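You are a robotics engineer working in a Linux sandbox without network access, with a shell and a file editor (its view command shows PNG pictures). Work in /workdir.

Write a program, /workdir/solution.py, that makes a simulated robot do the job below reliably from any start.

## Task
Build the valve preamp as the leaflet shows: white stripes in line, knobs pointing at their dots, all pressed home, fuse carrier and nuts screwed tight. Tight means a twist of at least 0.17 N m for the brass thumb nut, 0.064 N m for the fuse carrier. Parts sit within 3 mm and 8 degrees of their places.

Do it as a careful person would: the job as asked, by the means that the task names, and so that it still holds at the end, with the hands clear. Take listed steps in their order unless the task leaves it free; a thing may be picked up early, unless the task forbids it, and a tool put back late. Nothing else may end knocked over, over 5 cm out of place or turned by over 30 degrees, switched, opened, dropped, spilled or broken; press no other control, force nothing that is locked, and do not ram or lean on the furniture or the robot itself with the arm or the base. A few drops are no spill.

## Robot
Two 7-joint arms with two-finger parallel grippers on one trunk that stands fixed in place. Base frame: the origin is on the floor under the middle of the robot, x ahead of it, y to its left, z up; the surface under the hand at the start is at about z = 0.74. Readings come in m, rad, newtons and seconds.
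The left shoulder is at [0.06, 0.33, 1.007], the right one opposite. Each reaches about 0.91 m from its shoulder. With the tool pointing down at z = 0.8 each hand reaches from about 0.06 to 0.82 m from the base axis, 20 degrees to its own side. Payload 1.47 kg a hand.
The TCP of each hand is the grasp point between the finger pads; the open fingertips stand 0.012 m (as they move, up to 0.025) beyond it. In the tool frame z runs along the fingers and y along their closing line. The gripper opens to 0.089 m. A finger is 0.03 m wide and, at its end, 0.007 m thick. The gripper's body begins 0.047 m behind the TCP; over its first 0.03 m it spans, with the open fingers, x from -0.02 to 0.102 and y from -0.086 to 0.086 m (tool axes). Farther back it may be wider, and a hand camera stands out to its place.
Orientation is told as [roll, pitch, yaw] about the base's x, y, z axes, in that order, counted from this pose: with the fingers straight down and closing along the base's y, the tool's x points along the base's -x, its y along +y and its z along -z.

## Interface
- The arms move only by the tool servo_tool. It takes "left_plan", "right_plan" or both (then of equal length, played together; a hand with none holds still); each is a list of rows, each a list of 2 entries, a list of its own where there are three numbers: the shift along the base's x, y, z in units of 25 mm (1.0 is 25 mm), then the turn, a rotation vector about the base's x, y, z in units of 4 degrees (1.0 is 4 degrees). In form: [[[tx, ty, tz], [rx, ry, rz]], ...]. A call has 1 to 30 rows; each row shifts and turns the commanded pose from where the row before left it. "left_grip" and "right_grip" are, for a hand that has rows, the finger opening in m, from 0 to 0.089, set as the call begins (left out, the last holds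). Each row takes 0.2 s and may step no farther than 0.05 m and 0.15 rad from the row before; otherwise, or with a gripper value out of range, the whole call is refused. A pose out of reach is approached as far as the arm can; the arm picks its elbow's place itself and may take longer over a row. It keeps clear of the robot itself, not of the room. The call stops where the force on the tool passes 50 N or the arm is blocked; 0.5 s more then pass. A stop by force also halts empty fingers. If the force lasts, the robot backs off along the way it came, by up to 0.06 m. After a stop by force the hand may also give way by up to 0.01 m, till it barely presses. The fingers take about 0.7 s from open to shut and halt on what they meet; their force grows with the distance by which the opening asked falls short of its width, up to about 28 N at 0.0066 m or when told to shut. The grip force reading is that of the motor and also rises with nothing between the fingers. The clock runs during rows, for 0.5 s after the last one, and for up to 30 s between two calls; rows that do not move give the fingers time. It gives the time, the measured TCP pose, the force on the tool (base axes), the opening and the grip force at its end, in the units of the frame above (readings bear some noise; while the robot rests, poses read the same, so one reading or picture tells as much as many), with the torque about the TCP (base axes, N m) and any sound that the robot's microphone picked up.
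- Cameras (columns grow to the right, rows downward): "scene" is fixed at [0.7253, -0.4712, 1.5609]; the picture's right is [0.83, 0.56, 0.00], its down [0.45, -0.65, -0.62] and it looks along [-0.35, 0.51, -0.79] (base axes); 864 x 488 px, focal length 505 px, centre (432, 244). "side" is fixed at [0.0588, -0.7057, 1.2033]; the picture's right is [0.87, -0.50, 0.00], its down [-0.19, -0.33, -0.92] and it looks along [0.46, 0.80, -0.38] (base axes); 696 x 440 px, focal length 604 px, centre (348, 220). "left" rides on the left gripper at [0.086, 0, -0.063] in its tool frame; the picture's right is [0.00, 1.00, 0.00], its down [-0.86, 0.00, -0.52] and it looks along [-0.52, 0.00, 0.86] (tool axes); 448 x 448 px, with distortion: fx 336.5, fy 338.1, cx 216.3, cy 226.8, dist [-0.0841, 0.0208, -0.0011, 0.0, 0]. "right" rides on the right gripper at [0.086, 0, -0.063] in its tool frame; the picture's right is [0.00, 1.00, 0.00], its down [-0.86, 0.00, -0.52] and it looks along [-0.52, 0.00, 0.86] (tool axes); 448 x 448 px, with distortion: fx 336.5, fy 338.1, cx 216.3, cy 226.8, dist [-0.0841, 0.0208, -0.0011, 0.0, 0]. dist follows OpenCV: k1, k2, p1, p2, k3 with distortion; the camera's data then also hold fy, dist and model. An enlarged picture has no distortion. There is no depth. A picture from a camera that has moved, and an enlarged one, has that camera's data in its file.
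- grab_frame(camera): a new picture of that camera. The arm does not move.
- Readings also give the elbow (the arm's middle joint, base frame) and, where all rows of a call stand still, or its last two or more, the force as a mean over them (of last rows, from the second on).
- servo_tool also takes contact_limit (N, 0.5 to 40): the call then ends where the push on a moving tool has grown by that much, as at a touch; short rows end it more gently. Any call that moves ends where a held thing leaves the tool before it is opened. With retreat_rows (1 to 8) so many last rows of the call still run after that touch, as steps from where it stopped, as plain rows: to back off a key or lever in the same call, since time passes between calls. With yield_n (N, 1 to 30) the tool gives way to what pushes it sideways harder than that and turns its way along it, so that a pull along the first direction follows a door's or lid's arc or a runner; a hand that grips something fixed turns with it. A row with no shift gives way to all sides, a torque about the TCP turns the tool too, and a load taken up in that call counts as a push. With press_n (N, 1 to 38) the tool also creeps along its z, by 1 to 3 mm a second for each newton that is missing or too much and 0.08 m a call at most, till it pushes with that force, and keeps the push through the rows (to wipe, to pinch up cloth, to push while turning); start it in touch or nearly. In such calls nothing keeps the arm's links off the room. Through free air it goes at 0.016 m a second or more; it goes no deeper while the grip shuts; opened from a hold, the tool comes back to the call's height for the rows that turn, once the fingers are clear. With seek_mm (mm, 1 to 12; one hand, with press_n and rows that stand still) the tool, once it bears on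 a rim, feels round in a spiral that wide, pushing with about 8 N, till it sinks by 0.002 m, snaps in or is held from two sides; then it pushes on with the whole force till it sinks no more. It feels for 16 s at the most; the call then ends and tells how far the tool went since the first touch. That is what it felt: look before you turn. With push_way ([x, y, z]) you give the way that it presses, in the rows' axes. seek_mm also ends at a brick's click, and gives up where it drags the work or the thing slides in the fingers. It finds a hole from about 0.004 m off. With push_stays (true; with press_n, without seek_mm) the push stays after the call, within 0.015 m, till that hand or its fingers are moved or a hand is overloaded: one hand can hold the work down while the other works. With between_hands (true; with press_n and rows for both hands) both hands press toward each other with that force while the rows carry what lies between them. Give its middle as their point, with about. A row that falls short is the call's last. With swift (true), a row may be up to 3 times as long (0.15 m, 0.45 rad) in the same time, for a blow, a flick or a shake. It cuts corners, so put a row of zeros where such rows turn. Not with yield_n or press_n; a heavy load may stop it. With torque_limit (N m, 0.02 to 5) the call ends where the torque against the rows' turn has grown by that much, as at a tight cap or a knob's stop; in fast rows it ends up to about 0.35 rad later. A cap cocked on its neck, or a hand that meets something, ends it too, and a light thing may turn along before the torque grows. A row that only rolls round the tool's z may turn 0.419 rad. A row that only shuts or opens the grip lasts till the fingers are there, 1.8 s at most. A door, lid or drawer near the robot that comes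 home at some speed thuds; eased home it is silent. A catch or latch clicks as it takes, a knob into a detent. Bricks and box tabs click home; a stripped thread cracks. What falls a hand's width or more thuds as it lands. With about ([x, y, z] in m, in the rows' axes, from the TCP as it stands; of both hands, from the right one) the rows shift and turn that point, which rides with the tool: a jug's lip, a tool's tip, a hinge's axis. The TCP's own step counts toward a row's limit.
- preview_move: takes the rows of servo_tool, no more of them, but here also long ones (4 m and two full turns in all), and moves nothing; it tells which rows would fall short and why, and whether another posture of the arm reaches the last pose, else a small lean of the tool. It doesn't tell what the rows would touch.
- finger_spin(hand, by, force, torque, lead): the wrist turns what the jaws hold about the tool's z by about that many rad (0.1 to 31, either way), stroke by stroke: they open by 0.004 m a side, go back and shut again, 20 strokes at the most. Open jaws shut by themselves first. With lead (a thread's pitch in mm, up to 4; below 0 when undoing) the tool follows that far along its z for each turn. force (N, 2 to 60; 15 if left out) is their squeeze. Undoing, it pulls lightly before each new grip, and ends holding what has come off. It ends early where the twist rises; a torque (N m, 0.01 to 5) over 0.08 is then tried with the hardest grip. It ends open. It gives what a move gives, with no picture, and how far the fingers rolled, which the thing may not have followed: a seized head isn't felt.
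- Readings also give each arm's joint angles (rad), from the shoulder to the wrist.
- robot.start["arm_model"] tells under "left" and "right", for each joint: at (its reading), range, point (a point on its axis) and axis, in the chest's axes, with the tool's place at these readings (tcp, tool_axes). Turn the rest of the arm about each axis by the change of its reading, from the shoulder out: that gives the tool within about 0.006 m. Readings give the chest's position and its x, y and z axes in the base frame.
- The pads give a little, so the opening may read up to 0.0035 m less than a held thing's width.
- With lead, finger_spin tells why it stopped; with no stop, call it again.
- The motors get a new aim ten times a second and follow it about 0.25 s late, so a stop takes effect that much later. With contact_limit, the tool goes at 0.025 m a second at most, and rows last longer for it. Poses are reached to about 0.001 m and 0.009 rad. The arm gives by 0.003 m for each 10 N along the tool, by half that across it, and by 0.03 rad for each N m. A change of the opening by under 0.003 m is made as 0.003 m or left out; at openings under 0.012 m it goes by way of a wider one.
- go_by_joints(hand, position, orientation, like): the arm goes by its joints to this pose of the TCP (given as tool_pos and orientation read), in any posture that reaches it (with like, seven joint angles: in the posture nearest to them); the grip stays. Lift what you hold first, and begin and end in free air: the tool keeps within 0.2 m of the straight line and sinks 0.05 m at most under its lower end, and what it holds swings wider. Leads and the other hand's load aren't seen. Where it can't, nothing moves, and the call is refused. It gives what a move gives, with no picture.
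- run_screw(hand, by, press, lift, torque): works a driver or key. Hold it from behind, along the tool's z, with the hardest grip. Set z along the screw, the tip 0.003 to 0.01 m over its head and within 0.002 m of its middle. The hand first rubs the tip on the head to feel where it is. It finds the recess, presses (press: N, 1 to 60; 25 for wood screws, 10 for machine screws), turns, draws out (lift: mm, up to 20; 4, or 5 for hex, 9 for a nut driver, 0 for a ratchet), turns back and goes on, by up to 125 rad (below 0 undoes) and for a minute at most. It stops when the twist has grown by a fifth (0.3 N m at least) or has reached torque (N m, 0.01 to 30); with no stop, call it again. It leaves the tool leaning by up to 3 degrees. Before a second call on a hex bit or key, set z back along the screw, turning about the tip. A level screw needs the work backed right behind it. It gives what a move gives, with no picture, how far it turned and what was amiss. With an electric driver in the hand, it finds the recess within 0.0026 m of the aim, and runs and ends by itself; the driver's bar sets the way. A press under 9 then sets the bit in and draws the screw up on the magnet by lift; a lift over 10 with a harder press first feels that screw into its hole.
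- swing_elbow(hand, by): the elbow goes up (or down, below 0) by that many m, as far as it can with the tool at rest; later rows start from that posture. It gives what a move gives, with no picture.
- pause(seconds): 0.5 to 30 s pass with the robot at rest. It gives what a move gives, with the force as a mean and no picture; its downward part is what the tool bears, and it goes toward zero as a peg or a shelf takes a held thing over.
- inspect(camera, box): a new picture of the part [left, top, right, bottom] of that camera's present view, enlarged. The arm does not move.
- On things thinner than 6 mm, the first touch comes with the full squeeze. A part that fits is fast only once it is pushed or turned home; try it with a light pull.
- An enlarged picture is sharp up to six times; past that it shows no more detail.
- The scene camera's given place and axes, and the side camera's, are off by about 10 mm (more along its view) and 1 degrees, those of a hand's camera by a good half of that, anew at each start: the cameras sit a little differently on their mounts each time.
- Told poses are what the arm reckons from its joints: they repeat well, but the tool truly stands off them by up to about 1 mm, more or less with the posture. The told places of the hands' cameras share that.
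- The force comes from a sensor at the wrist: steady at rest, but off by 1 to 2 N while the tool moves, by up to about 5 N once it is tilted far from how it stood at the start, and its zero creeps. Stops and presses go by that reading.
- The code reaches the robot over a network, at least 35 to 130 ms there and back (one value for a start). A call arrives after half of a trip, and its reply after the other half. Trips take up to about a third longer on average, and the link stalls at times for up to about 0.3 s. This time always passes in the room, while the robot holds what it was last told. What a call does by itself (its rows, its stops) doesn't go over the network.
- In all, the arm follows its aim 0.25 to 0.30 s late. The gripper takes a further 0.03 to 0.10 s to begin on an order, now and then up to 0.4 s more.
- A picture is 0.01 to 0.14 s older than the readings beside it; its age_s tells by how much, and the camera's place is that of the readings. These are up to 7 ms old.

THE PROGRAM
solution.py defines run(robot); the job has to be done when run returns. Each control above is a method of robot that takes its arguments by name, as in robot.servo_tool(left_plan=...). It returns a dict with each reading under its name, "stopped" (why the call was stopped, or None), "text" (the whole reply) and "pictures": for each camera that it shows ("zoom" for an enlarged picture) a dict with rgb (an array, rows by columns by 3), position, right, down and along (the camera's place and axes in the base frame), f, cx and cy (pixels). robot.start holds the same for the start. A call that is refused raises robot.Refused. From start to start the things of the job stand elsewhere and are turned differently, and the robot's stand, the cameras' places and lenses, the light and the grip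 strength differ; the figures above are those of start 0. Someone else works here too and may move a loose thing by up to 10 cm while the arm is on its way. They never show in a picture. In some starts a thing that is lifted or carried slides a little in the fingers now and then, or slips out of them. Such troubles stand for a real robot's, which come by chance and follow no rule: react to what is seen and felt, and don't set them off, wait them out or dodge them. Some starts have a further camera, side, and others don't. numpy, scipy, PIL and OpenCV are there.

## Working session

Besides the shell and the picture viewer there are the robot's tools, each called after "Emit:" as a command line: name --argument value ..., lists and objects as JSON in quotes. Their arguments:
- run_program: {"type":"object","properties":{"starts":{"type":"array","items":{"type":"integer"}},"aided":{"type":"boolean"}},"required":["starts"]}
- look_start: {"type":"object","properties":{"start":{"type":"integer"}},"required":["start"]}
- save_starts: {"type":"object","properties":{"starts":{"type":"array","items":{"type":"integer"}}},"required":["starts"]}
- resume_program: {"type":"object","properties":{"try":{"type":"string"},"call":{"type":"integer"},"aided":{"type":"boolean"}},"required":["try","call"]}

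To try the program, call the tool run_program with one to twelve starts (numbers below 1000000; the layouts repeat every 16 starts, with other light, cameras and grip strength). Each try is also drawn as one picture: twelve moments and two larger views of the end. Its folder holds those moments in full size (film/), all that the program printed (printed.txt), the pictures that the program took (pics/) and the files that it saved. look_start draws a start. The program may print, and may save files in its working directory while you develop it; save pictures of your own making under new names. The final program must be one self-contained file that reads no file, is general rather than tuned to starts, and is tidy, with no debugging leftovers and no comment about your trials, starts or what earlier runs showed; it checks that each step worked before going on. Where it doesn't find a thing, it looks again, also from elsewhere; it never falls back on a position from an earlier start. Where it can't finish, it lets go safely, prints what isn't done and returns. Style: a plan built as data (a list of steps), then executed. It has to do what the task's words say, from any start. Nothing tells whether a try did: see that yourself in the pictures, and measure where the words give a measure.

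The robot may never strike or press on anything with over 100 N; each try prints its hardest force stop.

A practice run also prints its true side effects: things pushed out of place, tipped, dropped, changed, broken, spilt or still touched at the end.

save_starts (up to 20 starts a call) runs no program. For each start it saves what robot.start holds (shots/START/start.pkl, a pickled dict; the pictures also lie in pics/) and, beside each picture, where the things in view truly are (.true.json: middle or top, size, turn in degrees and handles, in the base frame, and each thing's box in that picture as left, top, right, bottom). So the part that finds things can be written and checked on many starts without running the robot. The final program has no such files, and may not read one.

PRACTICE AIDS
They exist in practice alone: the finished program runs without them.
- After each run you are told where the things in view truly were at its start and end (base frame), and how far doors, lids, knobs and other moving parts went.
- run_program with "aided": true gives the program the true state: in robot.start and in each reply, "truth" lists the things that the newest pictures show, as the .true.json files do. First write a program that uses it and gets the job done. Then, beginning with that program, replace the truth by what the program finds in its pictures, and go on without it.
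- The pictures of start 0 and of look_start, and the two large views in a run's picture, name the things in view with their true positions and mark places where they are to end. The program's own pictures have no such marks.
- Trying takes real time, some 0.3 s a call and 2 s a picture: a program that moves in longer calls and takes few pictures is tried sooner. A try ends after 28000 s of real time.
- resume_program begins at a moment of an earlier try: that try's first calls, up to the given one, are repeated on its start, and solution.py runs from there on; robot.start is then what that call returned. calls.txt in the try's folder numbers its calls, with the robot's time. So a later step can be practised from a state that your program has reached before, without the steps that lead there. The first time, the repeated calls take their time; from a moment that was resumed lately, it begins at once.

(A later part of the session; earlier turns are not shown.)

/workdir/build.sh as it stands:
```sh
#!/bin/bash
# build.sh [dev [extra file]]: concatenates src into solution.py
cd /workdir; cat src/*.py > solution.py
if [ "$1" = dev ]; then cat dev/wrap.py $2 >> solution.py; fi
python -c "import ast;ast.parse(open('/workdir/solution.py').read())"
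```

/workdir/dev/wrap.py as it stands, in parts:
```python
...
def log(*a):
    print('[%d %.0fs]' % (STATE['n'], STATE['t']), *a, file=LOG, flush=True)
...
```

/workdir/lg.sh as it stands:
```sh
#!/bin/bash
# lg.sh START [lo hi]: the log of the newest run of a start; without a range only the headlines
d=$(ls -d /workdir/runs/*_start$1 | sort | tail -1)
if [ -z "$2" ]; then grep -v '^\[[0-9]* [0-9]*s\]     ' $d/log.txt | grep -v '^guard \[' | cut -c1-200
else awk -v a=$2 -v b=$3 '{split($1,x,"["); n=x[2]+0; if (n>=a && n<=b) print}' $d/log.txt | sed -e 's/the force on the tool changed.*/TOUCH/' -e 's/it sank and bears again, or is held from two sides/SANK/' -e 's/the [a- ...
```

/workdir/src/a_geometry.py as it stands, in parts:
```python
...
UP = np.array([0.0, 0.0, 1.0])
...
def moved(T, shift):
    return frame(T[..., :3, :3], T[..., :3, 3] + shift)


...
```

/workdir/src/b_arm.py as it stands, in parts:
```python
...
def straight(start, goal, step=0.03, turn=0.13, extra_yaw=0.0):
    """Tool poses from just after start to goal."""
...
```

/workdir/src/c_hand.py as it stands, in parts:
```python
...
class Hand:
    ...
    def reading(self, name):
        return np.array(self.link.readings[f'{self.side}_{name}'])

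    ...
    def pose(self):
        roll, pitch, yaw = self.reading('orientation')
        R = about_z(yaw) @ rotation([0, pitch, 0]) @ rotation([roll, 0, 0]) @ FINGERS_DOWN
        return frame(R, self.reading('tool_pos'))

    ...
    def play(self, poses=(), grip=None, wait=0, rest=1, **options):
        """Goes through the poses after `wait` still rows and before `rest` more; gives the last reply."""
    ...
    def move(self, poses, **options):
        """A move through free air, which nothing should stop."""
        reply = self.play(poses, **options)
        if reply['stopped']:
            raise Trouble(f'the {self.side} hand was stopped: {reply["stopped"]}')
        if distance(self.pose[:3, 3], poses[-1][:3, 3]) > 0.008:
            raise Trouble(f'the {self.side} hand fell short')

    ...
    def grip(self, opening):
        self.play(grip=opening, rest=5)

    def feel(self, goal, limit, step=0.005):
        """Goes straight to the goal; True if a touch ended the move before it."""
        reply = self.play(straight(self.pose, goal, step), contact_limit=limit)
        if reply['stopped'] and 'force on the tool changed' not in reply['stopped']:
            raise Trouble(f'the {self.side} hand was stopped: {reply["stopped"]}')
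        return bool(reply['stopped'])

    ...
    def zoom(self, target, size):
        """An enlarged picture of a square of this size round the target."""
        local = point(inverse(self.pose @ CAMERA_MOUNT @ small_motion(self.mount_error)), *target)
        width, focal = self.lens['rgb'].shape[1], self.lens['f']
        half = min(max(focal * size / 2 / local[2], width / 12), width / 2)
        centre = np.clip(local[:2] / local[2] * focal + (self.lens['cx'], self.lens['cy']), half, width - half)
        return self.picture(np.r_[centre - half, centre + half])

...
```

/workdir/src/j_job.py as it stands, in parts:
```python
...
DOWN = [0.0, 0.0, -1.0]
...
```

```bash
cd /workdir; cat dev/wrap.py dev/resume.py
```

```text
# ================= DEV LOGGING (not part of the final program)
import pickle, time, traceback
np.set_printoptions(precision=1, suppress=True, linewidth=200)
LOG = open('log.txt', 'w')
STATE = {'n': 0, 't': 0, 'truth': {}, 'pics': 0}
def log(*a):
    print('[%d %.0fs]' % (STATE['n'], STATE['t']), *a, file=LOG, flush=True)
def _ps(T):
    y, l = yaw_and_lean(T); return '(%.1f %.1f %.1f y%.1f l%.1f,%.1f)' % (*T[:3, 3] * 1e3, y / DEG, *l[:2] / DEG)
def _pp(T):
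    return '(%.1f %.1f %.1f h%.1f ax %.2f %.2f %.2f)' % (*T[:3, 3] * 1e3, heading(T) / DEG, *T[:3, 2])
_call = Link.call
def call(self, control, **a):
    STATE['n'] += 1
    r = _call(self, control, **a)
    STATE['t'] = r.get('time_s', STATE['t'])
    if control == 'inspect': STATE['pics'] += 1
    if 'left_tool_pos' in r and control != 'inspect':
        side = a.get('hand') or ('left' if 'left_plan' in a else 'right'); h = STATE['hands'][side]
        o = {k: (round(v, 4) if isinstance(v, float) else v) for k, v in a.items() if 'plan' not in k and k not in ('position', 'orientation', 'like', 'push_way')}
        extra = [l for l in r['text'].split('\n') if 'heard' in l or 'first touch' in l]
        log('   ', control[:5], side[0], len(a.get(side + '_plan', [])), o or '', _ps(h.pose), 'F', h.reading('contact_force'), 'Mz %.3f' % h.reading('wrist_torque')[2], 'w %.1f' % (h.opening * 1e3),
            (r['stopped'] or '').split('hand): ')[-1][:50], *[e[:110] for e in extra])
    return r
Link.call = call
def spy(owner, name, show):
    f = getattr(owner, name) if owner else globals()[name]
    def g(*a, **k):
        t = time.process_time(); r = f(*a, **k)
        try:
            s = show(r, *a)
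            if s: log(name, s, '%.1fs' % (time.process_time() - t))
        except Exception: log(traceback.format_exc())
        return r
    setattr(owner, name, g) if owner else globals().__setitem__(name, g)
def _move(m):
    return m and '%s %s w%.1f c%.1f pick %s put %s hole=%s' % (m.hand.side, m.part.kind.name, m.grip.width * 1e3, m.grip.cost, _ps(m.pick), _ps(m.put), m.rest.in_hole)
def _diff(a, b):
    return 'd %s r %s' % ((b[:3, 3] - a[:3, 3]) * 1e3, rotation_vector(b[:3, :3] @ a[:3, :3].T) / DEG)
LAST = {}
spy(None, 'likeness', lambda r, *a: LAST.__setitem__('like', r))
spy(None, 'match', lambda r, *a: LAST.__setitem__('match', LAST.get('match', [])[-1:] + [round(float(r), 2)]))
spy(None, 'find_mark', lambda r, *a: LAST.__setitem__('mark', '%.0f %.3f' % (r[0] / DEG, r[1])))
spy(None, 'examine', lambda r, *a: LAST.__setitem__('exam', LAST.get('exam', [])[-1:] + [round(float(r[0]), 2)]))
spy(Observer, 'survey', lambda r, o: 'chassis %s bench %s\n' % (_pp(o.scene.chassis), _pp(o.scene.bench)) + ' '.join('%s %s' % (p.kind.name, p.middle * 1e3) for p in o.scene.loose))
spy(Observer, 'calibrate', lambda r, o, *a: '%s %s' % ([h.mount_error * 1e3 for h in o.hands], LAST['match']))
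spy(Observer, 'study', lambda r, o, p: '%s %s mid %s %s mark %s' % (p.kind.name, _pp(p.pose), p.middle * 1e3, LAST['exam'], LAST.get('mark') if p.marked else None))
spy(Observer, 'check_before_pick', lambda r, o, h, p: '%s like %.2f' % (_diff(squared(p), r), LAST['like']))
spy(Observer, 'held_pose', lambda r, o, h, s, held: '%s %s' % (_diff(held, r), LAST['match']))
spy(Observer, 'check_before_put', lambda r, o, h, s, T, target, p: 'd %s yaw %.2f match %.2f' % ((point(r[0] @ inverse(T), *target) - target) * 1e3, wrap(heading(r[0]) - heading(T)) / DEG, r[1]))
spy(Builder, 'plan_move', lambda r, *a: _move(r))
spy(Builder, 'carry', lambda r, *a: 'put ' + _ps(r[0]))
spy(Builder, 'plan_strokes', lambda r, *a: '%s %s %d' % (r[0].side, _ps(r[2][0]), len(r[2])))
_print = print
def print(*a, **k):
    _print(*a, **k)
    if 'file' not in k: log('!!!', *a)
def _dump(b):
    sc = b.scene
    return dict(bench=sc.bench, chassis=sc.chassis, loose=[(p.kind.name, p.pose) for p in sc.loose], fitted=[(p.kind.name, p.pose) for p in sc.fitted],
                mount=[h.mount_error for h in b.hands], surveys=b.observer.surveys)
_carry_out = Builder.carry_out
def carry_out(self, step):
    STATE['hands'] = {h.side: h for h in self.hands}
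    log('=== STEP', step.name)
    STATE.setdefault('saves', {})[step.name] = (STATE['n'], _dump(self)); pickle.dump(STATE['saves'], open('saves.pkl', 'wb'))
    try: return _carry_out(self, step)
    except Exception: log(traceback.format_exc()); raise
Builder.carry_out = carry_out
_VIEWS = open('views.bin', 'wb')
_view_init = View.__init__
def view_init(self, shot, hand):
    _view_init(self, shot, hand); self.n = STATE['n']
    z = {k: v for k, v in shot.items() if k != 'rgb'}; z['rgb'] = cv2.imencode('.jpg', shot['rgb'], [1, 97])[1]
    pickle.dump((self.n, hand.side, z, hand.pose, hand.opening, hand.mount_error.copy()), _VIEWS); _VIEWS.flush()
View.__init__ = view_init
_EV = open('events.bin', 'wb')
def event(tag, **k):
    pickle.dump((STATE['n'], tag, k), _EV); _EV.flush()
spy(Observer, 'study', lambda r, o, p: event('study', kind=p.kind.name, pose=p.pose, marked=p.marked))
spy(Observer, 'check_before_pick', lambda r, o, h, p: event('hover', kind=p.kind.name, pose=r))
spy(Observer, 'held_pose', lambda r, o, h, s, held: event('held', kind=[k for k in KINDS if KINDS[k].shape is s][0], pose=h.pose @ r, before=h.pose @ held))
spy(Observer, 'check_before_put', lambda r, o, h, s, T, target, p: event('base', kind='chassis' if s is CHASSIS_DETAIL else 'bench', pose=r[0]))
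spy(Builder, 'advance', lambda r, b, s: event('scene', scene=_dump(b)))
spy(Observer, 'survey', lambda r, o: event('scene', scene=dict(bench=o.scene.bench, chassis=o.scene.chassis, loose=[(p.kind.name, p.pose) for p in o.scene.loose], fitted=[(p.kind.name, p.pose) for p in o.scene.fitted], mount=[h.mount_error for h in o.hands])))
_builder_init = Builder.__init__
def builder_init(self, robot):
    pickle.dump({k: v for k, v in robot.start.items() if k in ('arm_model', 'pictures', 'chest axes', 'chest position')}, open('start.pkl', 'wb'))
    _builder_init(self, robot)
Builder.__init__ = builder_init
"resume.py RUN CALL [exp file]: builds a solution.py that goes on from that call of that run"
from lab import *
import base64, subprocess
d=run_dir(sys.argv[1]); n=int(sys.argv[2]); s=int(d.split('start')[-1])
st=pickle.load(open(d+'/start.pkl','rb')) if os.path.exists(d+'/start.pkl') else pickle.load(open(f'/workdir/shots/{s}/start.pkl','rb'))
keep={'arm_model':st['arm_model'],'pictures':{k:dict(f=float(st['pictures'][k]['f']),cx=float(st['pictures'][k]['cx']),cy=float(st['pictures'][k]['cy']),rgb=np.zeros((1,448),np.uint8)) for k in('left','right')},'chest axes':st['chest axes'],'chest position':st['chest position']}
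sc=[e for e in run_events(sys.argv[1]) if e[1]=='scene' and e[0]<=n][-1]; print('scene of call',sc[0],'fitted',len(sc[2]['scene']['fitted']),'->',os.path.basename(d))
blob=base64.b64encode(pickle.dumps((keep,sc[2]['scene']))).decode()
txt=f'''
import base64
def restored(robot):
    keep, d = pickle.loads(base64.b64decode({blob!r}))
    robot.start.update(keep); STATE['n'] = {n}
    b = Builder(robot); sc = b.scene; sc.bench, sc.chassis = d['bench'], d['chassis']
    sc.loose = [Part(KINDS[k], P) for k, P in d['loose']]; sc.fitted = [Part(KINDS[k], P) for k, P in d['fitted']]
    for h, m in zip(b.hands, d['mount']): h.mount_error = m
    b.observer.surveys = 1; b.up_to_date = True; STATE['hands'] = {{h.side: h for h in b.hands}}
    if 'left_tool_pos' not in robot.start: b.hands[0].link.call('pause', seconds=0.5)
    event('scene', scene=d)
    return b
def run(robot):
    b = restored(robot)
    if 'experiment' in globals(): return experiment(b)
    build(b, PLAN[len(b.scene.fitted):])
'''
open('/workdir/exp/_resume.py','w').write(txt+(open('/workdir/'+sys.argv[3]).read() if len(sys.argv)>3 else ''))
subprocess.run(['/workdir/build.sh','dev','exp/_resume.py'])
```

```bash
cd /workdir && cat exp/x1.py; d=runs/022_start4; awk '{split($1,x,"["); n=x[2]+0; if (n>=108 && n<=128) print}' $d/log.txt | cut -c1-250; cat runs/023_start4/log.txt | cut -c1-200 | head -40
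```

```text
def show(h, tag=''):
    log('#', tag, 'T', h.reading('wrist_torque') * 1e3)
def experiment(b):
    h = b.hands[0]
    h.feel(moved(h.pose, -0.024 * UP), 3, 0.003); show(h)
    for k in range(16):
        F = h.reading('contact_force') - [0, .4, -.8]
        r = h.link.call('servo_tool', left_plan=[[[F[0] / 6.7 / 25 * .8, F[1] / 6.7 / 25 * .8, -1.2 / 25], [0, 0, 0]]] + [[[0, 0, 0], [0, 0, 0]]] * 2); show(h)
        if 'snap' in r['text'] or h.reading('contact_force')[2] > 28: break
    h.zoom(h.pose[:3, 3] - [0, 0, .04], .09)
[108 264s]     servo l 5 {'left_grip': 0.0464} (339.0 482.5 1144.3 y-151.4 l0.0,0.2) F [ 0.2  0.3 -0.4] Mz 0.000 w 46.0 
[109 270s]     servo l 26  (469.1 187.7 858.0 y104.8 l-0.2,0.1) F [ 0.   0.6 -0.6] Mz 0.010 w 46.0 
[110 270s] check_before_pick d [0.3 0.1 0. ] r [-0.  0. -0.] like 0.65 0.1s
[111 272s]     servo l 8 {'contact_limit': 4} (469.0 187.6 823.3 y104.8 l-0.2,-0.0) F [-0.1  0.4 -0.2] Mz 0.000 w 46.0 
[112 274s]     servo l 5 {'left_grip': 0.0} (469.1 187.6 823.5 y104.8 l-0.2,-0.0) F [ 0.5  0.3 -0.3] Mz 0.010 w 26.9 
[113 276s]     servo l 5  (468.9 187.5 858.7 y104.8 l-0.2,-0.0) F [ 0.   0.3 -0.6] Mz 0.010 w 26.9 
[114 283s]     servo l 30  (457.0 -40.7 905.5 y-93.2 l-0.1,0.0) F [ 0.1  0.4 -0.8] Mz 0.000 w 26.9 
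[115 285s]     servo l 6  (455.0 -67.5 905.6 y-74.7 l-0.2,-0.1) F [-0.1  0.6 -0.9] Mz 0.010 w 26.9 
[116 285s] held_pose d [-1.7 -1.2  0.2] r [-0.  -0.7 -0. ] [0.67, 0.65] 0.1s
[117 285s] check_before_put d [-0.4  0.7  0. ] yaw 0.06 match 0.93 0.0s
[117 285s] carry put (456.0 -65.0 871.2 y-74.4 l0.7,0.2) 0.2s
[118 286s]     servo l 2  (455.4 -65.3 894.1 y-74.2 l0.5,0.0) F [-0.1  0.3 -0.9] Mz 0.010 w 26.9 
[119 287s]     servo l 2  (456.0 -64.4 893.9 y-74.2 l0.8,0.4) F [ 0.   0.4 -0.8] Mz 0.010 w 26.9 
[120 289s]     servo l 10 {'contact_limit': 3} (456.5 -64.6 882.5 y-74.7 l0.6,0.2) F [ 0.2  0.5 -0.1] Mz 0.000 w 26.9 the force on the tool changed by as much as was as
[121 294s]     servo l 3 {'press_n': 25, 'seek_mm': 4} (456.1 -67.0 875.5 y-74.5 l2.0,-0.6) F [-0.1  0.6  0.3] Mz 0.030 w 26.9 it sank and bears again, or is held from two sides the left tool went since the first touch: [-0.0008, -0.0022, -0.006]
[121 294s] !!! valve V1: the small valve did not snap in
[122 296s]     servo l 9 {'contact_limit': 8} (456.4 -67.1 910.4 y-74.5 l2.1,-0.5) F [ 0.1  0.6 -0.9] Mz 0.000 w 26.9 
[123 303s]     servo l 30  (467.4 163.0 983.3 y123.1 l0.4,-0.1) F [ 0.1  0.2 -0.7] Mz 0.020 w 26.9 
[124 305s]     servo l 6  (467.7 188.1 857.4 y104.9 l-0.1,-0.0) F [ 0.2  0.6 -0.9] Mz 0.000 w 26.9 
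[125 307s]     servo l 25 {'contact_limit': 3} (468.5 188.1 833.6 y104.9 l-0.1,-0.0) F [-0.3  0.4 -0.2] Mz 0.010 w 26.9 the force on the tool changed by as much as was as
[126 309s]     servo l 5 {'left_grip': 0.0344} (468.5 188.1 833.6 y104.9 l-0.1,-0.0) F [ 0.1  0.1 -0.4] Mz 0.020 w 34.7 
[127 311s]     servo l 5  (468.4 188.2 868.9 y104.9 l-0.1,-0.0) F [ 0.1  0.3 -0.5] Mz 0.010 w 34.7 
[128 316s]     servo l 25  (338.4 483.7 1143.2 y-151.4 l-0.2,0.0) F [ 0.1  0.4 -0.3] Mz 0.010 w 34.7 
[120 289s]     servo l 10 {'contact_limit': 3} (456.5 -65.3 882.9 y-74.2 l0.8,0.5) F [ 0.2  0.1 -0.3] Mz 0.010 w 26.9 the force on the tool changed by as much as was as
[120 289s] #  T [-90.   0.  10.]
[121 291s]     servo l 3  (456.4 -65.1 881.8 y-74.2 l0.8,0.4) F [-0.1  0.   2.3] Mz 0.010 w 26.9 
[121 291s] #  T [-110.   20.   10.]
[122 292s]     servo l 3  (456.2 -65.0 881.4 y-74.2 l0.6,0.3) F [ 0.8 -0.5  2.4] Mz 0.010 w 26.9 
[122 292s] #  T [-170.  -30.   10.]
[123 293s]     servo l 3  (456.5 -65.3 881.0 y-74.2 l0.8,0.4) F [-0.5  0.5  3. ] Mz 0.010 w 26.9 
[123 293s] #  T [-90.  20.  10.]
[124 294s]     servo l 3  (456.5 -65.0 879.5 y-74.2 l0.6,0.3) F [ 0.8 -0.5  2.8] Mz 0.000 w 26.9 
[124 294s] #  T [-160.  -50.    0.]
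[125 296s]     servo l 3  (456.8 -65.0 878.8 y-74.2 l0.8,0.4) F [-0.7  0.7  3.9] Mz 0.000 w 26.9 
[125 296s] #  T [-100.   10.    0.]
[126 297s]     servo l 3  (456.9 -65.1 878.0 y-74.2 l0.7,0.3) F [-0.1 -0.2  4.5] Mz 0.010 w 26.9 
[126 297s] #  T [-120.  -80.   10.]
[127 298s]     servo l 3  (457.1 -65.3 877.6 y-74.2 l0.8,0.4) F [-1.3  1.4  6.1] Mz 0.010 w 26.9 
[127 298s] #  T [-50.  80.  10.]
[128 300s]     servo l 3  (456.6 -65.3 877.1 y-74.2 l0.7,0.3) F [-0.7  0.9  7.4] Mz 0.010 w 26.9 
[128 300s] #  T [-50.  50.  10.]
[129 301s]     servo l 3  (456.6 -65.3 877.1 y-74.2 l0.7,0.3) F [-0.7  0.8  7.7] Mz 0.010 w 26.9 
[129 301s] #  T [-30.  50.  10.]
[130 302s]     servo l 3  (456.7 -65.3 876.6 y-74.1 l0.7,0.3) F [-1.5  1.5 10.2] Mz 0.020 w 26.9 
[130 302s] #  T [30. 70. 20.]
[131 304s]     servo l 3  (457.0 -65.5 876.7 y-74.1 l0.7,0.3) F [-1.5  1.9 10.6] Mz 0.010 w 26.9 
[131 304s] #  T [ 20. 120.  10.]
[132 305s]     servo l 3  (456.9 -65.3 876.4 y-74.1 l0.7,0.2) F [-1.1  1.6 12. ] Mz 0.000 w 26.9 
[132 305s] #  T [-10.  70.   0.]
[133 306s]     servo l 3  (456.9 -65.3 876.2 y-74.1 l0.7,0.2) F [-1.3  2.  13.2] Mz 0.000 w 26.9 
[133 306s] #  T [10. 80.  0.]
[134 307s]     servo l 3  (456.8 -65.3 875.9 y-74.1 l0.7,0.2) F [-2.   2.4 15.2] Mz 0.000 w 26.9 
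[134 307s] #  T [ 70. 110.   0.]
[135 309s]     servo l 3  (456.8 -65.3 875.7 y-74.1 l0.7,0.2) F [-2.6  3.  16.7] Mz 0.010 w 26.9 
[135 309s] #  T [ 80. 140.  10.]
[136 310s]     servo l 3  (456.7 -65.2 875.4 y-74.1 l0.7,-0.0) F [-2.   2.6 17.5] Mz 0.010 w 26.9 
[136 310s] #  T [ 60. 100.  10.]
```

```bash
cd /workdir && for d in runs/021_start6 runs/022_start6 runs/022_start4; do echo $d; grep -E "STEP|carry put|press_n|contact_limit': 3|held_pose" $d/log.txt | grep -B4 "press_n" | grep -v '^--' | sed -e 's/the force on the tool changed.*/TOUCH/' -e 's/it sank and bears again, or is held from two sides/SANK/' -e 's/the [a-z]* tool went since the first touch/went/' -e 's/^\(\[[0-9]*\) [0-9]*s\]  */\1] /' -e 's/servo //' -e "s/'//g" | cut -c1-200; done
```

```text
runs/021_start6
[0] === STEP valve V1
[118] held_pose d [-2.   1.6  1.2] r [-0.1 -0.9 -0. ] [0.56, 0.61] 0.0s
[119] carry put (379.1 -17.0 862.8 y115.8 l-0.7,-0.5) 0.1s
[121] l 10 {contact_limit: 3} (379.1 -17.1 873.6 y115.7 l-0.8,-0.6) F [-0.4  0.   0.3] Mz 0.010 w 26.9 TOUCH
[122] l 3 {press_n: 25, seek_mm: 4} (379.1 -17.8 862.5 y115.8 l-0.0,-0.6) F [0.1 0.5 0.8] Mz 0.030 w 26.9 SANK went: [-0.0002, -0.0006, -0.0102] heard: snap
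[128] === STEP valve V2
[152] held_pose d [1.7 0.6 0.6] r [-0.  -0.4 -0. ] [0.65, 0.59] 0.0s
[153] carry put (384.3 54.4 862.1 y55.9 l-0.4,0.2) 0.2s
[156] l 10 {contact_limit: 3} (384.7 54.2 872.8 y56.1 l-0.4,0.1) F [-0.8 -0.1  1.6] Mz 0.010 w 26.9 TOUCH
[157] l 3 {press_n: 25, seek_mm: 4} (385.2 53.8 861.8 y55.7 l0.0,0.3) F [-1.1  0.1  1.2] Mz 0.000 w 26.9 SANK went: [-0.0002, -0.0003, -0.0076] heard: snap
[162] === STEP valve V3
[187] held_pose d [-1.3 -0.7 -0.1] r [-0.  -0.7 -0. ] [0.64, 0.64] 0.0s
[188] carry put (388.1 122.3 866.3 y-124.1 l0.6,-0.4) 0.1s
[190] l 10 {contact_limit: 3} (388.9 122.4 876.3 y-124.0 l0.6,-0.3) F [-0.6 -1.  -1.8] Mz 0.000 w 32.3 TOUCH
[191] l 3 {press_n: 25, seek_mm: 4} (387.2 121.7 867.3 y-124.6 l0.6,-1.4) F [ 0.1 -0.1  0. ] Mz 0.030 w 32.3 SANK went: [-0.0023, -0.0005, -0.0065] heard: snap
[218] carry put (359.7 426.4 801.7 y-161.4 l-9.2,27.0) 0.1s
[249] held_pose d [-0.6  1.   0.6] r [-0.  -0.8 -0. ] [0.76, 0.77] 0.0s
[250] carry put (378.8 -16.2 867.8 y100.8 l-0.7,-0.2) 0.1s
[252] l 30 {contact_limit: 3} (378.7 -16.4 868.7 y100.9 l-0.5,-0.2) F [-0.6 -0.6  1. ] Mz 0.010 w 36.3 TOUCH
[253] l 3 {press_n: 25, seek_mm: 4} (378.7 -17.1 862.9 y98.3 l0.1,0.3) F [-0.5 -1.3 -0.8] Mz 0.020 w 36.3 SANK went: [0.0, -0.0002, -0.0057] heard: snap
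[282] carry put (498.6 433.9 802.7 y-86.5 l-30.6,-2.0) 0.1s
[309] held_pose d [-1.2  1.1  0.5] r [-0.  -0.4 -0. ] [0.79, 0.8] 0.0s
[310] carry put (383.6 51.9 867.8 y70.9 l-0.4,0.1) 0.1s
[312] l 30 {contact_limit: 3} (383.6 52.5 868.7 y70.9 l-0.4,0.1) F [-0.4 -0.4  0.8] Mz 0.020 w 37.6 TOUCH
[313] l 3 {press_n: 25, seek_mm: 4} (384.7 51.0 867.4 y68.2 l0.3,0.4) F [-5.3  6.3 10.4] Mz 0.020 w 37.6  went: [0.0006, -0.0009, -0.0011]
runs/022_start6
[0] === STEP valve V1
[116] held_pose d [-1.2  0.9  0.8] r [-0.  -0.7  0. ] [0.59, 0.62] 0.1s
[117] carry put (378.1 -16.8 862.3 y115.8 l-0.6,-0.3) 0.2s
[119] l 10 {contact_limit: 3} (378.2 -16.5 874.3 y115.7 l-0.7,-0.1) F [-0.4 -0.2  0.6] Mz 0.010 w 26.9 TOUCH
[120] l 3 {press_n: 25, seek_mm: 4} (379.0 -17.5 861.8 y115.8 l0.0,-0.7) F [-0.2  0.3  0.8] Mz 0.000 w 26.9 SANK went: [-0.0004, -0.0006, -0.0074] heard: snap
[126] === STEP valve V2
[152] held_pose d [1.1 0.5 1.8] r [-0.  -0.4  0. ] [0.64, 0.61] 0.1s
[153] carry put (384.1 53.6 863.2 y40.8 l-0.3,0.3) 0.2s
[155] l 10 {contact_limit: 3} (384.4 53.8 874.4 y40.9 l-0.4,0.3) F [-0.7 -0.1  0.1] Mz 0.010 w 27.3 TOUCH
[156] l 3 {press_n: 25, seek_mm: 4} (385.6 53.4 861.8 y40.8 l0.0,0.3) F [-0.5  0.7  0.8] Mz 0.010 w 27.3 SANK went: [0.0006, -0.0002, -0.0079] heard: snap
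[161] === STEP valve V3
[186] held_pose d [-1.2 -0.7  0.4] r [-0.  -0.7 -0. ] [0.63, 0.64] 0.1s
[187] carry put (388.2 122.2 866.8 y-124.1 l0.6,-0.4) 0.1s
[190] l 10 {contact_limit: 3} (388.2 122.1 878.1 y-124.1 l0.5,-0.4) F [-0.7 -0.3  0.7] Mz -0.010 w 32.8 TOUCH
[191] l 3 {press_n: 25, seek_mm: 4} (389.4 122.2 867.1 y-123.9 l0.6,-0.2) F [-1.1  0.   1.1] Mz 0.020 w 32.8 SANK went: [0.0003, 0.0, -0.0078] heard: snap
[219] carry put (349.3 406.8 802.5 y108.2 l27.2,9.4) 0.2s
[245] held_pose d [-1.3  0.9  0. ] r [ 0.  -0.9  0. ] [0.78, 0.78] 0.1s
[246] carry put (378.6 -17.1 868.2 y85.9 l-0.9,0.1) 0.1s
[249] l 30 {contact_limit: 3} (378.9 -17.8 880.6 y85.8 l-0.7,0.1) F [-0.3 -0.7  0.4] Mz 0.000 w 36.3 TOUCH
[250] l 3 {press_n: 25, seek_mm: 4} (378.5 -17.2 866.3 y85.9 l-1.3,-0.1) F [ 0.8 -1.7  0.4] Mz -0.010 w 36.3 SANK went: [-0.0007, 0.0009, -0.0144] heard: snap
[279] carry put (493.2 433.5 802.6 y-86.5 l-30.3,-2.0) 0.1s
[307] held_pose d [-1.5 -0.7  0.4] r [ 0.  -0.7  0. ] [0.75, 0.77] 0.0s
[308] carry put (383.5 52.5 868.6 y-154.1 l0.3,-0.6) 0.1s
[311] l 30 {contact_limit: 3} (383.0 52.1 868.3 y-154.1 l0.4,-0.4) F [-0.5 -0.3  1.1] Mz 0.010 w 37.6 TOUCH
[312] l 8 {press_n: 25} (384.7 52.8 855.7 y-154.0 l0.6,-0.6) F [-5.   5.7 17.9] Mz -0.020 w 37.6  heard: snap
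[317] === STEP capacitor C1
[339] held_pose d [ 1.2  0.  -1.7] r [ 0.  -0.5  0. ] [0.78, 0.78] 0.1s
[340] carry put (439.9 23.8 847.0 y10.8 l-0.1,0.5) 0.2s
[342] r 10 {contact_limit: 3} (439.4 23.9 857.9 y11.0 l-0.3,0.4) F [-0.7 -0.3  0.7] Mz 0.020 w 28.8 TOUCH
[343] r 3 {press_n: 25, seek_mm: 4} (438.8 23.6 848.6 y11.1 l-0.2,-0.2) F [-0.3 -0.5  0.4] Mz 0.040 w 28.8 SANK went: [-0.0005, -0.0004, -0.0071] heard: snap
[349] === STEP capacitor C2
[370] held_pose d [ 0.8 -0.  -1.4] r [-0.  -0.7 -0. ] [0.78, 0.78] 0.0s
[371] carry put (444.1 88.7 847.4 y-4.2 l0.0,0.7) 0.2s
[373] r 10 {contact_limit: 3} (444.2 88.3 858.2 y-4.3 l-0.2,0.7) F [-0.8 -0.7 -0.1] Mz 0.020 w 30.0 TOUCH
[374] r 3 {press_n: 25, seek_mm: 4} (443.8 88.5 848.6 y-4.3 l-0.1,0.5) F [-0.5 -1.   0.8] Mz 0.020 w 30.0 SANK went: [-0.0004, -0.0001, -0.0074] heard: snap
runs/022_start4
[0] === STEP valve V1
[116] held_pose d [-1.7 -1.2  0.2] r [-0.  -0.7 -0. ] [0.67, 0.65] 0.1s
[117] carry put (456.0 -65.0 871.2 y-74.4 l0.7,0.2) 0.2s
[120] l 10 {contact_limit: 3} (456.5 -64.6 882.5 y-74.7 l0.6,0.2) F [ 0.2  0.5 -0.1] Mz 0.000 w 26.9 TOUCH
[121] l 3 {press_n: 25, seek_mm: 4} (456.1 -67.0 875.5 y-74.5 l2.0,-0.6) F [-0.1  0.6  0.3] Mz 0.030 w 26.9 SANK went: [-0.0008, -0.0022, -0.006]
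[125] l 25 {contact_limit: 3} (468.5 188.1 833.6 y104.9 l-0.1,-0.0) F [-0.3  0.4 -0.2] Mz 0.010 w 26.9 TOUCH
[217] held_pose d [-1.4 -1.5 -0.1] r [ 0.  -0.6  0. ] [0.69, 0.67] 0.1s
[218] carry put (456.2 -65.2 870.8 y-74.4 l0.6,0.2) 0.2s
[220] l 10 {contact_limit: 3} (457.0 -65.5 881.2 y-74.6 l0.8,0.3) F [-0.6  1.1  0. ] Mz 0.010 w 26.9 TOUCH
[221] l 3 {press_n: 25, seek_mm: 4} (457.2 -64.1 875.7 y-74.3 l2.1,1.6) F [-5.9  4.1 10.2] Mz 0.000 w 26.9  went: [0.0003, 0.0014, -0.0034]
[225] l 25 {contact_limit: 3} (468.9 188.8 835.6 y103.0 l-0.2,0.2) F [ 0.   0.1 -0.2] Mz 0.010 w 26.9 TOUCH
[314] held_pose d [-0.9 -1.   0.4] r [ 0. -1.  0.] [0.67, 0.68] 0.1s
[315] carry put (456.2 -65.7 871.1 y-44.4 l0.7,0.7) 0.2s
[318] l 10 {contact_limit: 3} (456.1 -65.2 883.3 y-44.5 l0.4,0.9) F [-0.1  0.6 -0.3] Mz 0.010 w 27.3 TOUCH
[319] l 3 {press_n: 25, seek_mm: 4} (456.7 -66.8 871.1 y-44.5 l1.8,0.9) F [-0.5  1.3  0.5] Mz 0.010 w 27.3 SANK went: [0.0003, -0.0013, -0.008] heard: snap
[325] === STEP valve V2
[350] held_pose d [-1.5 -0.7 -0.9] r [ 0.  -0.1 -0. ] [0.61, 0.63] 0.1s
[351] carry put (455.5 4.9 860.7 y-119.4 l0.0,-0.0) 0.2s
[354] l 10 {contact_limit: 3} (455.5 4.8 870.4 y-119.6 l-0.1,-0.2) F [-0.3 -0.1 -2.6] Mz 0.000 w 26.9 TOUCH
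[355] l 3 {press_n: 25, seek_mm: 4} (456.5 5.1 860.8 y-119.8 l-0.5,0.2) F [-1.   0.5 -1.1] Mz 0.010 w 26.9 SANK went: [0.0004, 0.0004, -0.0072] heard: snap
[361] === STEP valve V3
[387] held_pose d [-2.4 -0.6  0.3] r [-0.  -0.6 -0. ] [0.65, 0.65] 0.1s
[388] carry put (454.8 75.5 866.8 y-104.4 l0.6,-0.1) 0.1s
[391] l 10 {contact_limit: 3} (455.1 75.2 877.7 y-104.6 l0.7,-0.2) F [-0.5  0.5 -0.2] Mz 0.000 w 32.4 TOUCH
[392] l 3 {press_n: 25, seek_mm: 4} (456.0 75.6 867.3 y-104.6 l0.7,0.5) F [-0.9  0.6 -0.3] Mz -0.010 w 32.4 SANK went: [0.0005, 0.0002, -0.0079] heard: snap
[420] carry put (559.6 293.7 801.3 y-90.5 l-30.1,0.2) 0.1s
[448] held_pose d [-1.5 -1.2 -0.2] r [ 0.  -0.5  0. ] [0.77, 0.8] 0.1s
[449] carry put (456.0 -65.0 868.1 y-74.4 l0.5,0.1) 0.2s
[451] l 30 {contact_limit: 3} (456.3 -65.1 869.2 y-74.3 l0.4,-0.0) F [-0.6  0.3  0.1] Mz 0.000 w 37.4 TOUCH
[452] l 8 {press_n: 25} (456.9 -67.6 854.8 y-74.4 l-0.1,-0.3) F [-4.4  2.5 17.6] Mz 0.010 w 37.4  heard: snap
[545] carry put (449.1 293.9 794.0 y-120.4 l-45.2,26.5) 0.1s
[572] held_pose d [ 0.5  0.2 -0.4] r [-0.  -0.2 -0. ] [0.75, 0.74] 0.1s
[573] carry put (455.8 -65.6 855.0 y75.6 l-0.2,0.1) 0.1s
[576] l 30 {contact_limit: 3} (455.2 -65.5 937.5 y75.7 l-0.2,-0.1) F [-0.7  0.6  0.2] Mz -0.010 w 36.3 TOUCH
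[577] l 3 {press_n: 25, seek_mm: 4} (455.2 -66.0 937.2 y75.2 l-0.2,0.0) F [-1.4  4.1  8.3] Mz -0.010 w 36.3  went: [-0.0001, -0.0002, -0.0003]
```

```bash
cd /workdir && cat > exp/x1.py <<'E'
def show(h, tag=''):
    log('#', tag, 'T', h.reading('wrist_torque') * 1e3)
def experiment(b):
    h = b.hands[0]
    h.feel(moved(h.pose, -0.024 * UP), 3, 0.003); show(h)
    for n in (14, 20, 25, 30, 35):
        r = h.play(rest=6, press_n=n, push_way=DOWN); show(h)
        if 'snap' in r['text']: break
    log(r['text'])
    h.zoom(h.pose[:3, 3] - [0, 0, .04], .09)
    h.play(rest=2); show(h)
    h.grip(.036); show(h)
    h.play(rest=2); show(h)
E
cd dev && python resume.py 022_start4 119 exp/x1.py
```

```text
scene of call 93 fitted 0 -> 022_start4
```

Emit:
resume_program --try "022_start4" --call 119 --aided true

```text
start 4: the program ran to its end; ended at 304 s after 10 calls; force stops 0; side effects: none; picture: runs/024_start4/film.png
truly, at the start (base frame, m): preamp chassis middle [0.513, 0.005, 0.834], turned 91.0 degrees; black valve guard middle [0.506, -0.392, 0.766], turned 0.0 degrees; small valve middle [0.47, 0.188, 0.791], turned -90.0 degrees; small valve middle [0.61, 0.187, 0.791], turned -90.0 degrees; large valve middle [0.54, 0.188, 0.799], turned -90.0 degrees; red input transformer middle [0.37, 0.011, 0.769], turned -135.0 degrees; blue capacitor middle [0.467, -0.252, 0.793], turned -90.0 degrees; screening can middle [0.658, 0.283, 0.771], turned -150.0 degrees; brass thumb nut middle [0.367, 0.287, 0.76], turned 30.0 degrees; blue capacitor middle [0.537, -0.252, 0.793], turned -90.0 degrees; screening can middle [0.404, 0.341, 0.771], turned -93.0 degrees; brass thumb nut middle [0.5, 0.322, 0.76], turned 35.0 degrees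; fuse carrier middle [0.417, -0.176, 0.761], turned 55.0 degrees; red pointer knob middle [0.496, -0.345, 0.761], turned -2.0 degrees; blue pointer knob middle [0.555, -0.322, 0.761], turned 132.0 degrees; yellow pointer knob middle [0.35, -0.335, 0.761], turned 131.0 degrees
truly, at the end (base frame, m): preamp chassis middle [0.513, 0.005, 0.834], turned 91.0 degrees; black valve guard middle [0.506, -0.392, 0.766], turned 0.0 degrees; small valve middle [0.456, -0.066, 0.845], turned 91.0 degrees; small valve middle [0.61, 0.187, 0.791], turned -90.0 degrees; large valve middle [0.54, 0.188, 0.799], turned -90.0 degrees; red input transformer middle [0.37, 0.01, 0.769], turned -135.0 degrees; blue capacitor middle [0.467, -0.252, 0.793], turned -90.0 degrees; screening can middle [0.658, 0.282, 0.771], turned -150.0 degrees; brass thumb nut middle [0.367, 0.287, 0.76], turned 30.0 degrees; blue capacitor middle [0.537, -0.252, 0.793], turned -90.0 degrees; screening can middle [0.404, 0.341, 0.771], turned -93.0 degrees; brass thumb nut middle [0.5, 0.322, 0.76], turned 35.0 degrees; fuse carrier middle [0.417, -0.176, 0.761], turned 55.0 degrees; red pointer knob middle [0.496, -0.345, 0.761], turned -2.0 degrees; blue pointer knob middle [0.555, -0.322, 0.761], turned 132.0 degrees; yellow pointer knob middle [0.35, -0.335, 0.761], turned 131.0 degrees
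```

```bash
cd /workdir && ./lg.sh 4 0 999; grep -v '^\[' $(ls -d runs/*_start4 | tail -1)/log.txt | cut -c1-200 | head -20
```

```text
[120] l 10 {contact_limit: 3} (456.5 -65.3 882.9 y-74.2 l0.8,0.5) F [ 0.2  0.1 -0.3] Mz 0.010 w 26.9 TOUCH
[120] #  T [-90.   0.  10.]
[121] l 6 {press_n: 14} (456.9 -65.3 876.5 y-74.2 l0.9,0.3) F [-3.   3.5 13.1] Mz 0.020 w 26.9 
[121] #  T [110. 160.  20.]
[122] l 6 {press_n: 20} (457.0 -66.2 876.0 y-74.2 l0.9,0.3) F [-4.9  5.1 19.1] Mz 0.010 w 26.9 
[122] #  T [150. 250.  10.]
[123] l 6 {press_n: 25} (457.4 -67.4 875.5 y-74.3 l0.6,0.2) F [-6.4  5.5 24.9] Mz 0.000 w 26.9 
[123] #  T [150. 290.   0.]
[124] l 6 {press_n: 30} (457.5 -68.4 875.0 y-74.3 l0.4,-0.0) F [-7.1  5.4 29. ] Mz -0.010 w 26.9 
[124] #  T [110. 330. -10.]
[125] l 6 {press_n: 35} (458.4 -69.8 872.5 y-74.4 l0.0,0.0) F [-7.   4.1 31.3] Mz 0.000 w 26.9 
[125] #  T [ 20. 350.   0.]
[125] time_s: 298.8
left_tool_pos: [0.4584, -0.0698, 0.8725]
left_orientation: [0.0, 0.0, -1.299]
left_contact_force: [-7.0, 4.1, 31.3]
left_mean force: [-7.59, 5.31, 32.0]
left_wrist_torque: [0.02, 0.35, 0.0]
left_grip_width: 0.0269
left_finger_force: 28.0
left_joint angles: [0.492, 0.431, 0.34, 1.777, -0.171, 0.962, 2.744]
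left_elbow: [0.2001, 0.235, 1.2521]
right_tool_pos: [0.3388, -0.4823, 1.1447]
right_orientation: [0.0, 0.002, 2.644]
right_contact_force: [-0.1, 0.2, 0.0]
right_mean force: [-0.04, 0.18, 0.01]
right_wrist_torque: [-0.03, -0.01, 0.03]
right_grip_width: 0.0889
right_finger_force: 0.0
right_joint angles: [-0.513, -0.499, 0.01, 1.998, 0.005, 1.641, -0.009]
right_elbow: [-0.0219, -0.2831, 1.2891]
left joints allow a turn about the tools z of: [6.283, -0.349]
chest position: [-0.0007, 0.0, 1.007]
chest axes: [[1.0, 0.0, 0.0007], [0.0, 1.0, -0.0002], [-0.0007, 0.0002, 1.0]]
[127] l 2  (458.3 -69.8 872.4 y-74.4 l0.0,0.0) F [-7.   4.1 31.4] Mz -0.010 w 26.9 
[127] #  T [ 20. 360. -10.]
[128] l 5 {left_grip: 0.036} (457.8 -69.0 872.6 y-74.4 l-0.3,0.1) F [ 0.1  0.5 -0.5] Mz 0.010 w 35.5 
[128] #  T [-80.  10.  10.]
[129] l 2  (457.8 -69.0 872.7 y-74.4 l-0.3,0.1) F [ 0.   0.6 -0.5] Mz 0.000 w 35.5 
[129] #  T [-100.  -10.    0.]
left_tool_pos: [0.4584, -0.0698, 0.8725]
left_orientation: [0.0, 0.0, -1.299]
left_contact_force: [-7.0, 4.1, 31.3]
left_mean force: [-7.59, 5.31, 32.0]
left_wrist_torque: [0.02, 0.35, 0.0]
left_grip_width: 0.0269
left_finger_force: 28.0
left_joint angles: [0.492, 0.431, 0.34, 1.777, -0.171, 0.962, 2.744]
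left_elbow: [0.2001, 0.235, 1.2521]
right_tool_pos: [0.3388, -0.4823, 1.1447]
right_orientation: [0.0, 0.002, 2.644]
right_contact_force: [-0.1, 0.2, 0.0]
right_mean force: [-0.04, 0.18, 0.01]
right_wrist_torque: [-0.03, -0.01, 0.03]
right_grip_width: 0.0889
right_finger_force: 0.0
right_joint angles: [-0.513, -0.499, 0.01, 1.998, 0.005, 1.641, -0.009]
right_elbow: [-0.0219, -0.2831, 1.2891]
left joints allow a turn about the tool's z of: [6.283, -0.349]
chest position: [-0.0007, 0.0, 1.007]
```

```bash
cd /workdir && cat > exp/x1.py <<'E'
def show(h, tag=''):
    log('#', tag, 'T', h.reading('wrist_torque') * 1e3)
def experiment(b):
    h = b.hands[0]
    h.feel(moved(h.pose, -0.024 * UP), 3, 0.003); show(h)
    h.play(rest=6, press_n=10, push_way=DOWN); show(h)
    h.grip(.036)
    h.move(straight(h.pose, moved(h.pose, 0.05 * UP)))
    h.zoom(h.pose[:3, 3] - [0, 0, .09], .12)
    h.grip(0)
    h.feel(moved(h.pose, -0.04 * UP), 3, 0.003); show(h)
    for n in (6, 10, 14, 18, 22, 26, 30, 35):
        r = h.play(rest=6, press_n=n, push_way=DOWN); show(h)
        if 'snap' in r['text']: break
    h.move(straight(h.pose, moved(h.pose, 0.02 * UP)))
    h.zoom(h.pose[:3, 3] - [0, 0, .09], .12)
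E
cd dev && python resume.py 022_start4 119 exp/x1.py
```

```text
scene of call 93 fitted 0 -> 022_start4
```

Emit:
resume_program --try "022_start4" --call 119 --aided true

```text
start 4: the program crashed; ended at 315 s after 16 calls; force stops 0; side effects: preamp valve is still touched; picture: runs/025_start4/film.png
truly, at the start (base frame, m): preamp chassis middle [0.513, 0.005, 0.834], turned 91.0 degrees; black valve guard middle [0.506, -0.392, 0.766], turned 0.0 degrees; small valve middle [0.47, 0.188, 0.791], turned -90.0 degrees; small valve middle [0.61, 0.187, 0.791], turned -90.0 degrees; large valve middle [0.54, 0.188, 0.799], turned -90.0 degrees; red input transformer middle [0.37, 0.011, 0.769], turned -135.0 degrees; blue capacitor middle [0.467, -0.252, 0.793], turned -90.0 degrees; screening can middle [0.658, 0.283, 0.771], turned -150.0 degrees; brass thumb nut middle [0.367, 0.287, 0.76], turned 30.0 degrees; blue capacitor middle [0.537, -0.252, 0.793], turned -90.0 degrees; screening can middle [0.404, 0.341, 0.771], turned -93.0 degrees; brass thumb nut middle [0.5, 0.322, 0.76], turned 35.0 degrees; fuse carrier middle [0.417, -0.176, 0.761], turned 55.0 degrees; red pointer knob middle [0.496, -0.345, 0.761], turned -2.0 degrees; blue pointer knob middle [0.555, -0.322, 0.761], turned 132.0 degrees; yellow pointer knob middle [0.35, -0.335, 0.761], turned 131.0 degrees
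truly, at the end (base frame, m): preamp chassis middle [0.513, 0.005, 0.834], turned 91.0 degrees; black valve guard middle [0.506, -0.392, 0.766], turned 0.0 degrees; small valve middle [0.457, -0.066, 0.84], turned 90.0 degrees; small valve middle [0.61, 0.187, 0.791], turned -90.0 degrees; large valve middle [0.54, 0.188, 0.799], turned -90.0 degrees; red input transformer middle [0.37, 0.01, 0.769], turned -135.0 degrees; blue capacitor middle [0.467, -0.252, 0.793], turned -90.0 degrees; screening can middle [0.658, 0.282, 0.771], turned -150.0 degrees; brass thumb nut middle [0.367, 0.287, 0.76], turned 30.0 degrees; blue capacitor middle [0.537, -0.252, 0.793], turned -90.0 degrees; screening can middle [0.404, 0.341, 0.771], turned -93.0 degrees; brass thumb nut middle [0.5, 0.322, 0.76], turned 35.0 degrees; fuse carrier middle [0.417, -0.176, 0.761], turned 55.0 degrees; red pointer knob middle [0.496, -0.345, 0.761], turned -2.0 degrees; blue pointer knob middle [0.555, -0.322, 0.761], turned 132.0 degrees; yellow pointer knob middle [0.35, -0.335, 0.761], turned 131.0 degrees
Traceback (most recent call last):
  File "solution.py", line 1897, in run
    if 'experiment' in globals(): return experiment(b)
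                                         ~~~~~~~~~~^^^
  File "solution.py", line 1913, in experiment
    h.move(straight(h.pose, moved(h.pose, 0.02 * UP)))
    ~~~~~~^^^^^^^^^^^^^^^^^^^^^^^^^^^^^^^^^^^^^^^^^^^^
  File "solution.py", line 375, in move
    raise Trouble(f'the {self.side} hand fell short')
<run_path>.Trouble: the left hand fell short
```

```bash
cd /workdir && ./lg.sh 4 1 999
```

```text
[120] l 10 {contact_limit: 3} (456.8 -65.1 882.0 y-74.2 l0.8,0.4) F [0.3 0.3 0.1] Mz 0.010 w 26.9 TOUCH
[120] #  T [-70.   0.  10.]
[121] l 6 {press_n: 10} (456.6 -64.9 877.0 y-74.2 l0.8,0.2) F [-0.9  1.6  8.6] Mz 0.020 w 26.9 
[121] #  T [20. 40. 20.]
[122] l 5 {left_grip: 0.036} (456.6 -64.9 877.1 y-74.2 l0.8,0.2) F [ 0.1  0.5 -0.1] Mz 0.010 w 35.5 
[123] l 3  (456.4 -64.8 921.2 y-74.2 l0.7,0.2) F [ 0.   0.4 -0.7] Mz 0.000 w 35.5 
[125] l 5 {left_grip: 0.0} (456.3 -64.7 921.0 y-74.2 l0.8,0.2) F [-0.2  0.3 -0.7] Mz 0.000 w 0.0 
[126] l 15 {contact_limit: 3} (456.4 -64.8 905.7 y-74.2 l0.8,0.2) F [0.  0.4 0.3] Mz 0.010 w 0.0 TOUCH
[126] #  T [-80.  30.  10.]
[127] l 6 {press_n: 6} (456.8 -65.5 905.9 y-74.2 l0.5,0.0) F [-0.7  0.4  5.6] Mz 0.010 w 0.0 
[127] #  T [-50.  30.  10.]
[128] l 6 {press_n: 10} (457.5 -66.0 905.6 y-74.2 l0.4,-0.1) F [-1.2  0.6  9.5] Mz 0.010 w 0.0 
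[128] #  T [-40.  40.  10.]
[129] l 6 {press_n: 14} (458.1 -66.8 905.6 y-74.2 l0.2,-0.2) F [-1.3  1.  13.2] Mz 0.000 w 0.0 
[129] #  T [-50.  80.   0.]
[130] l 6 {press_n: 18} (458.5 -68.5 905.6 y-74.2 l0.0,-0.5) F [-1.3  0.9 18.1] Mz 0.010 w 0.0 
[130] #  T [-90. 110.  10.]
[131] l 6 {press_n: 22} (459.3 -69.0 904.7 y-74.2 l-0.1,-0.7) F [-0.9  0.2 20.9] Mz 0.020 w 0.0 
[131] #  T [-90. 110.  20.]
[132] l 6 {press_n: 26} (460.0 -69.8 904.2 y-74.2 l-0.2,-0.8) F [-0.9  1.1 25.6] Mz 0.000 w 0.0 
[132] #  T [-60. 100.   0.]
[133] l 6 {press_n: 30} (460.8 -70.1 904.2 y-74.3 l-0.4,-0.9) F [-1.3  0.8 29.7] Mz -0.020 w 0.0 
[133] #  T [-40. 100. -20.]
[134] l 6 {press_n: 35} (462.1 -71.1 903.8 y-74.2 l-0.6,-1.2) F [-1.3  1.8 34.8] Mz -0.030 w 0.0 
[134] #  T [ 10. 100. -30.]
[135] l 2  (457.3 -65.6 901.1 y-74.1 l0.5,0.0) F [-0.7  1.   5.6] Mz 0.020 w 0.0  heard: snap
```

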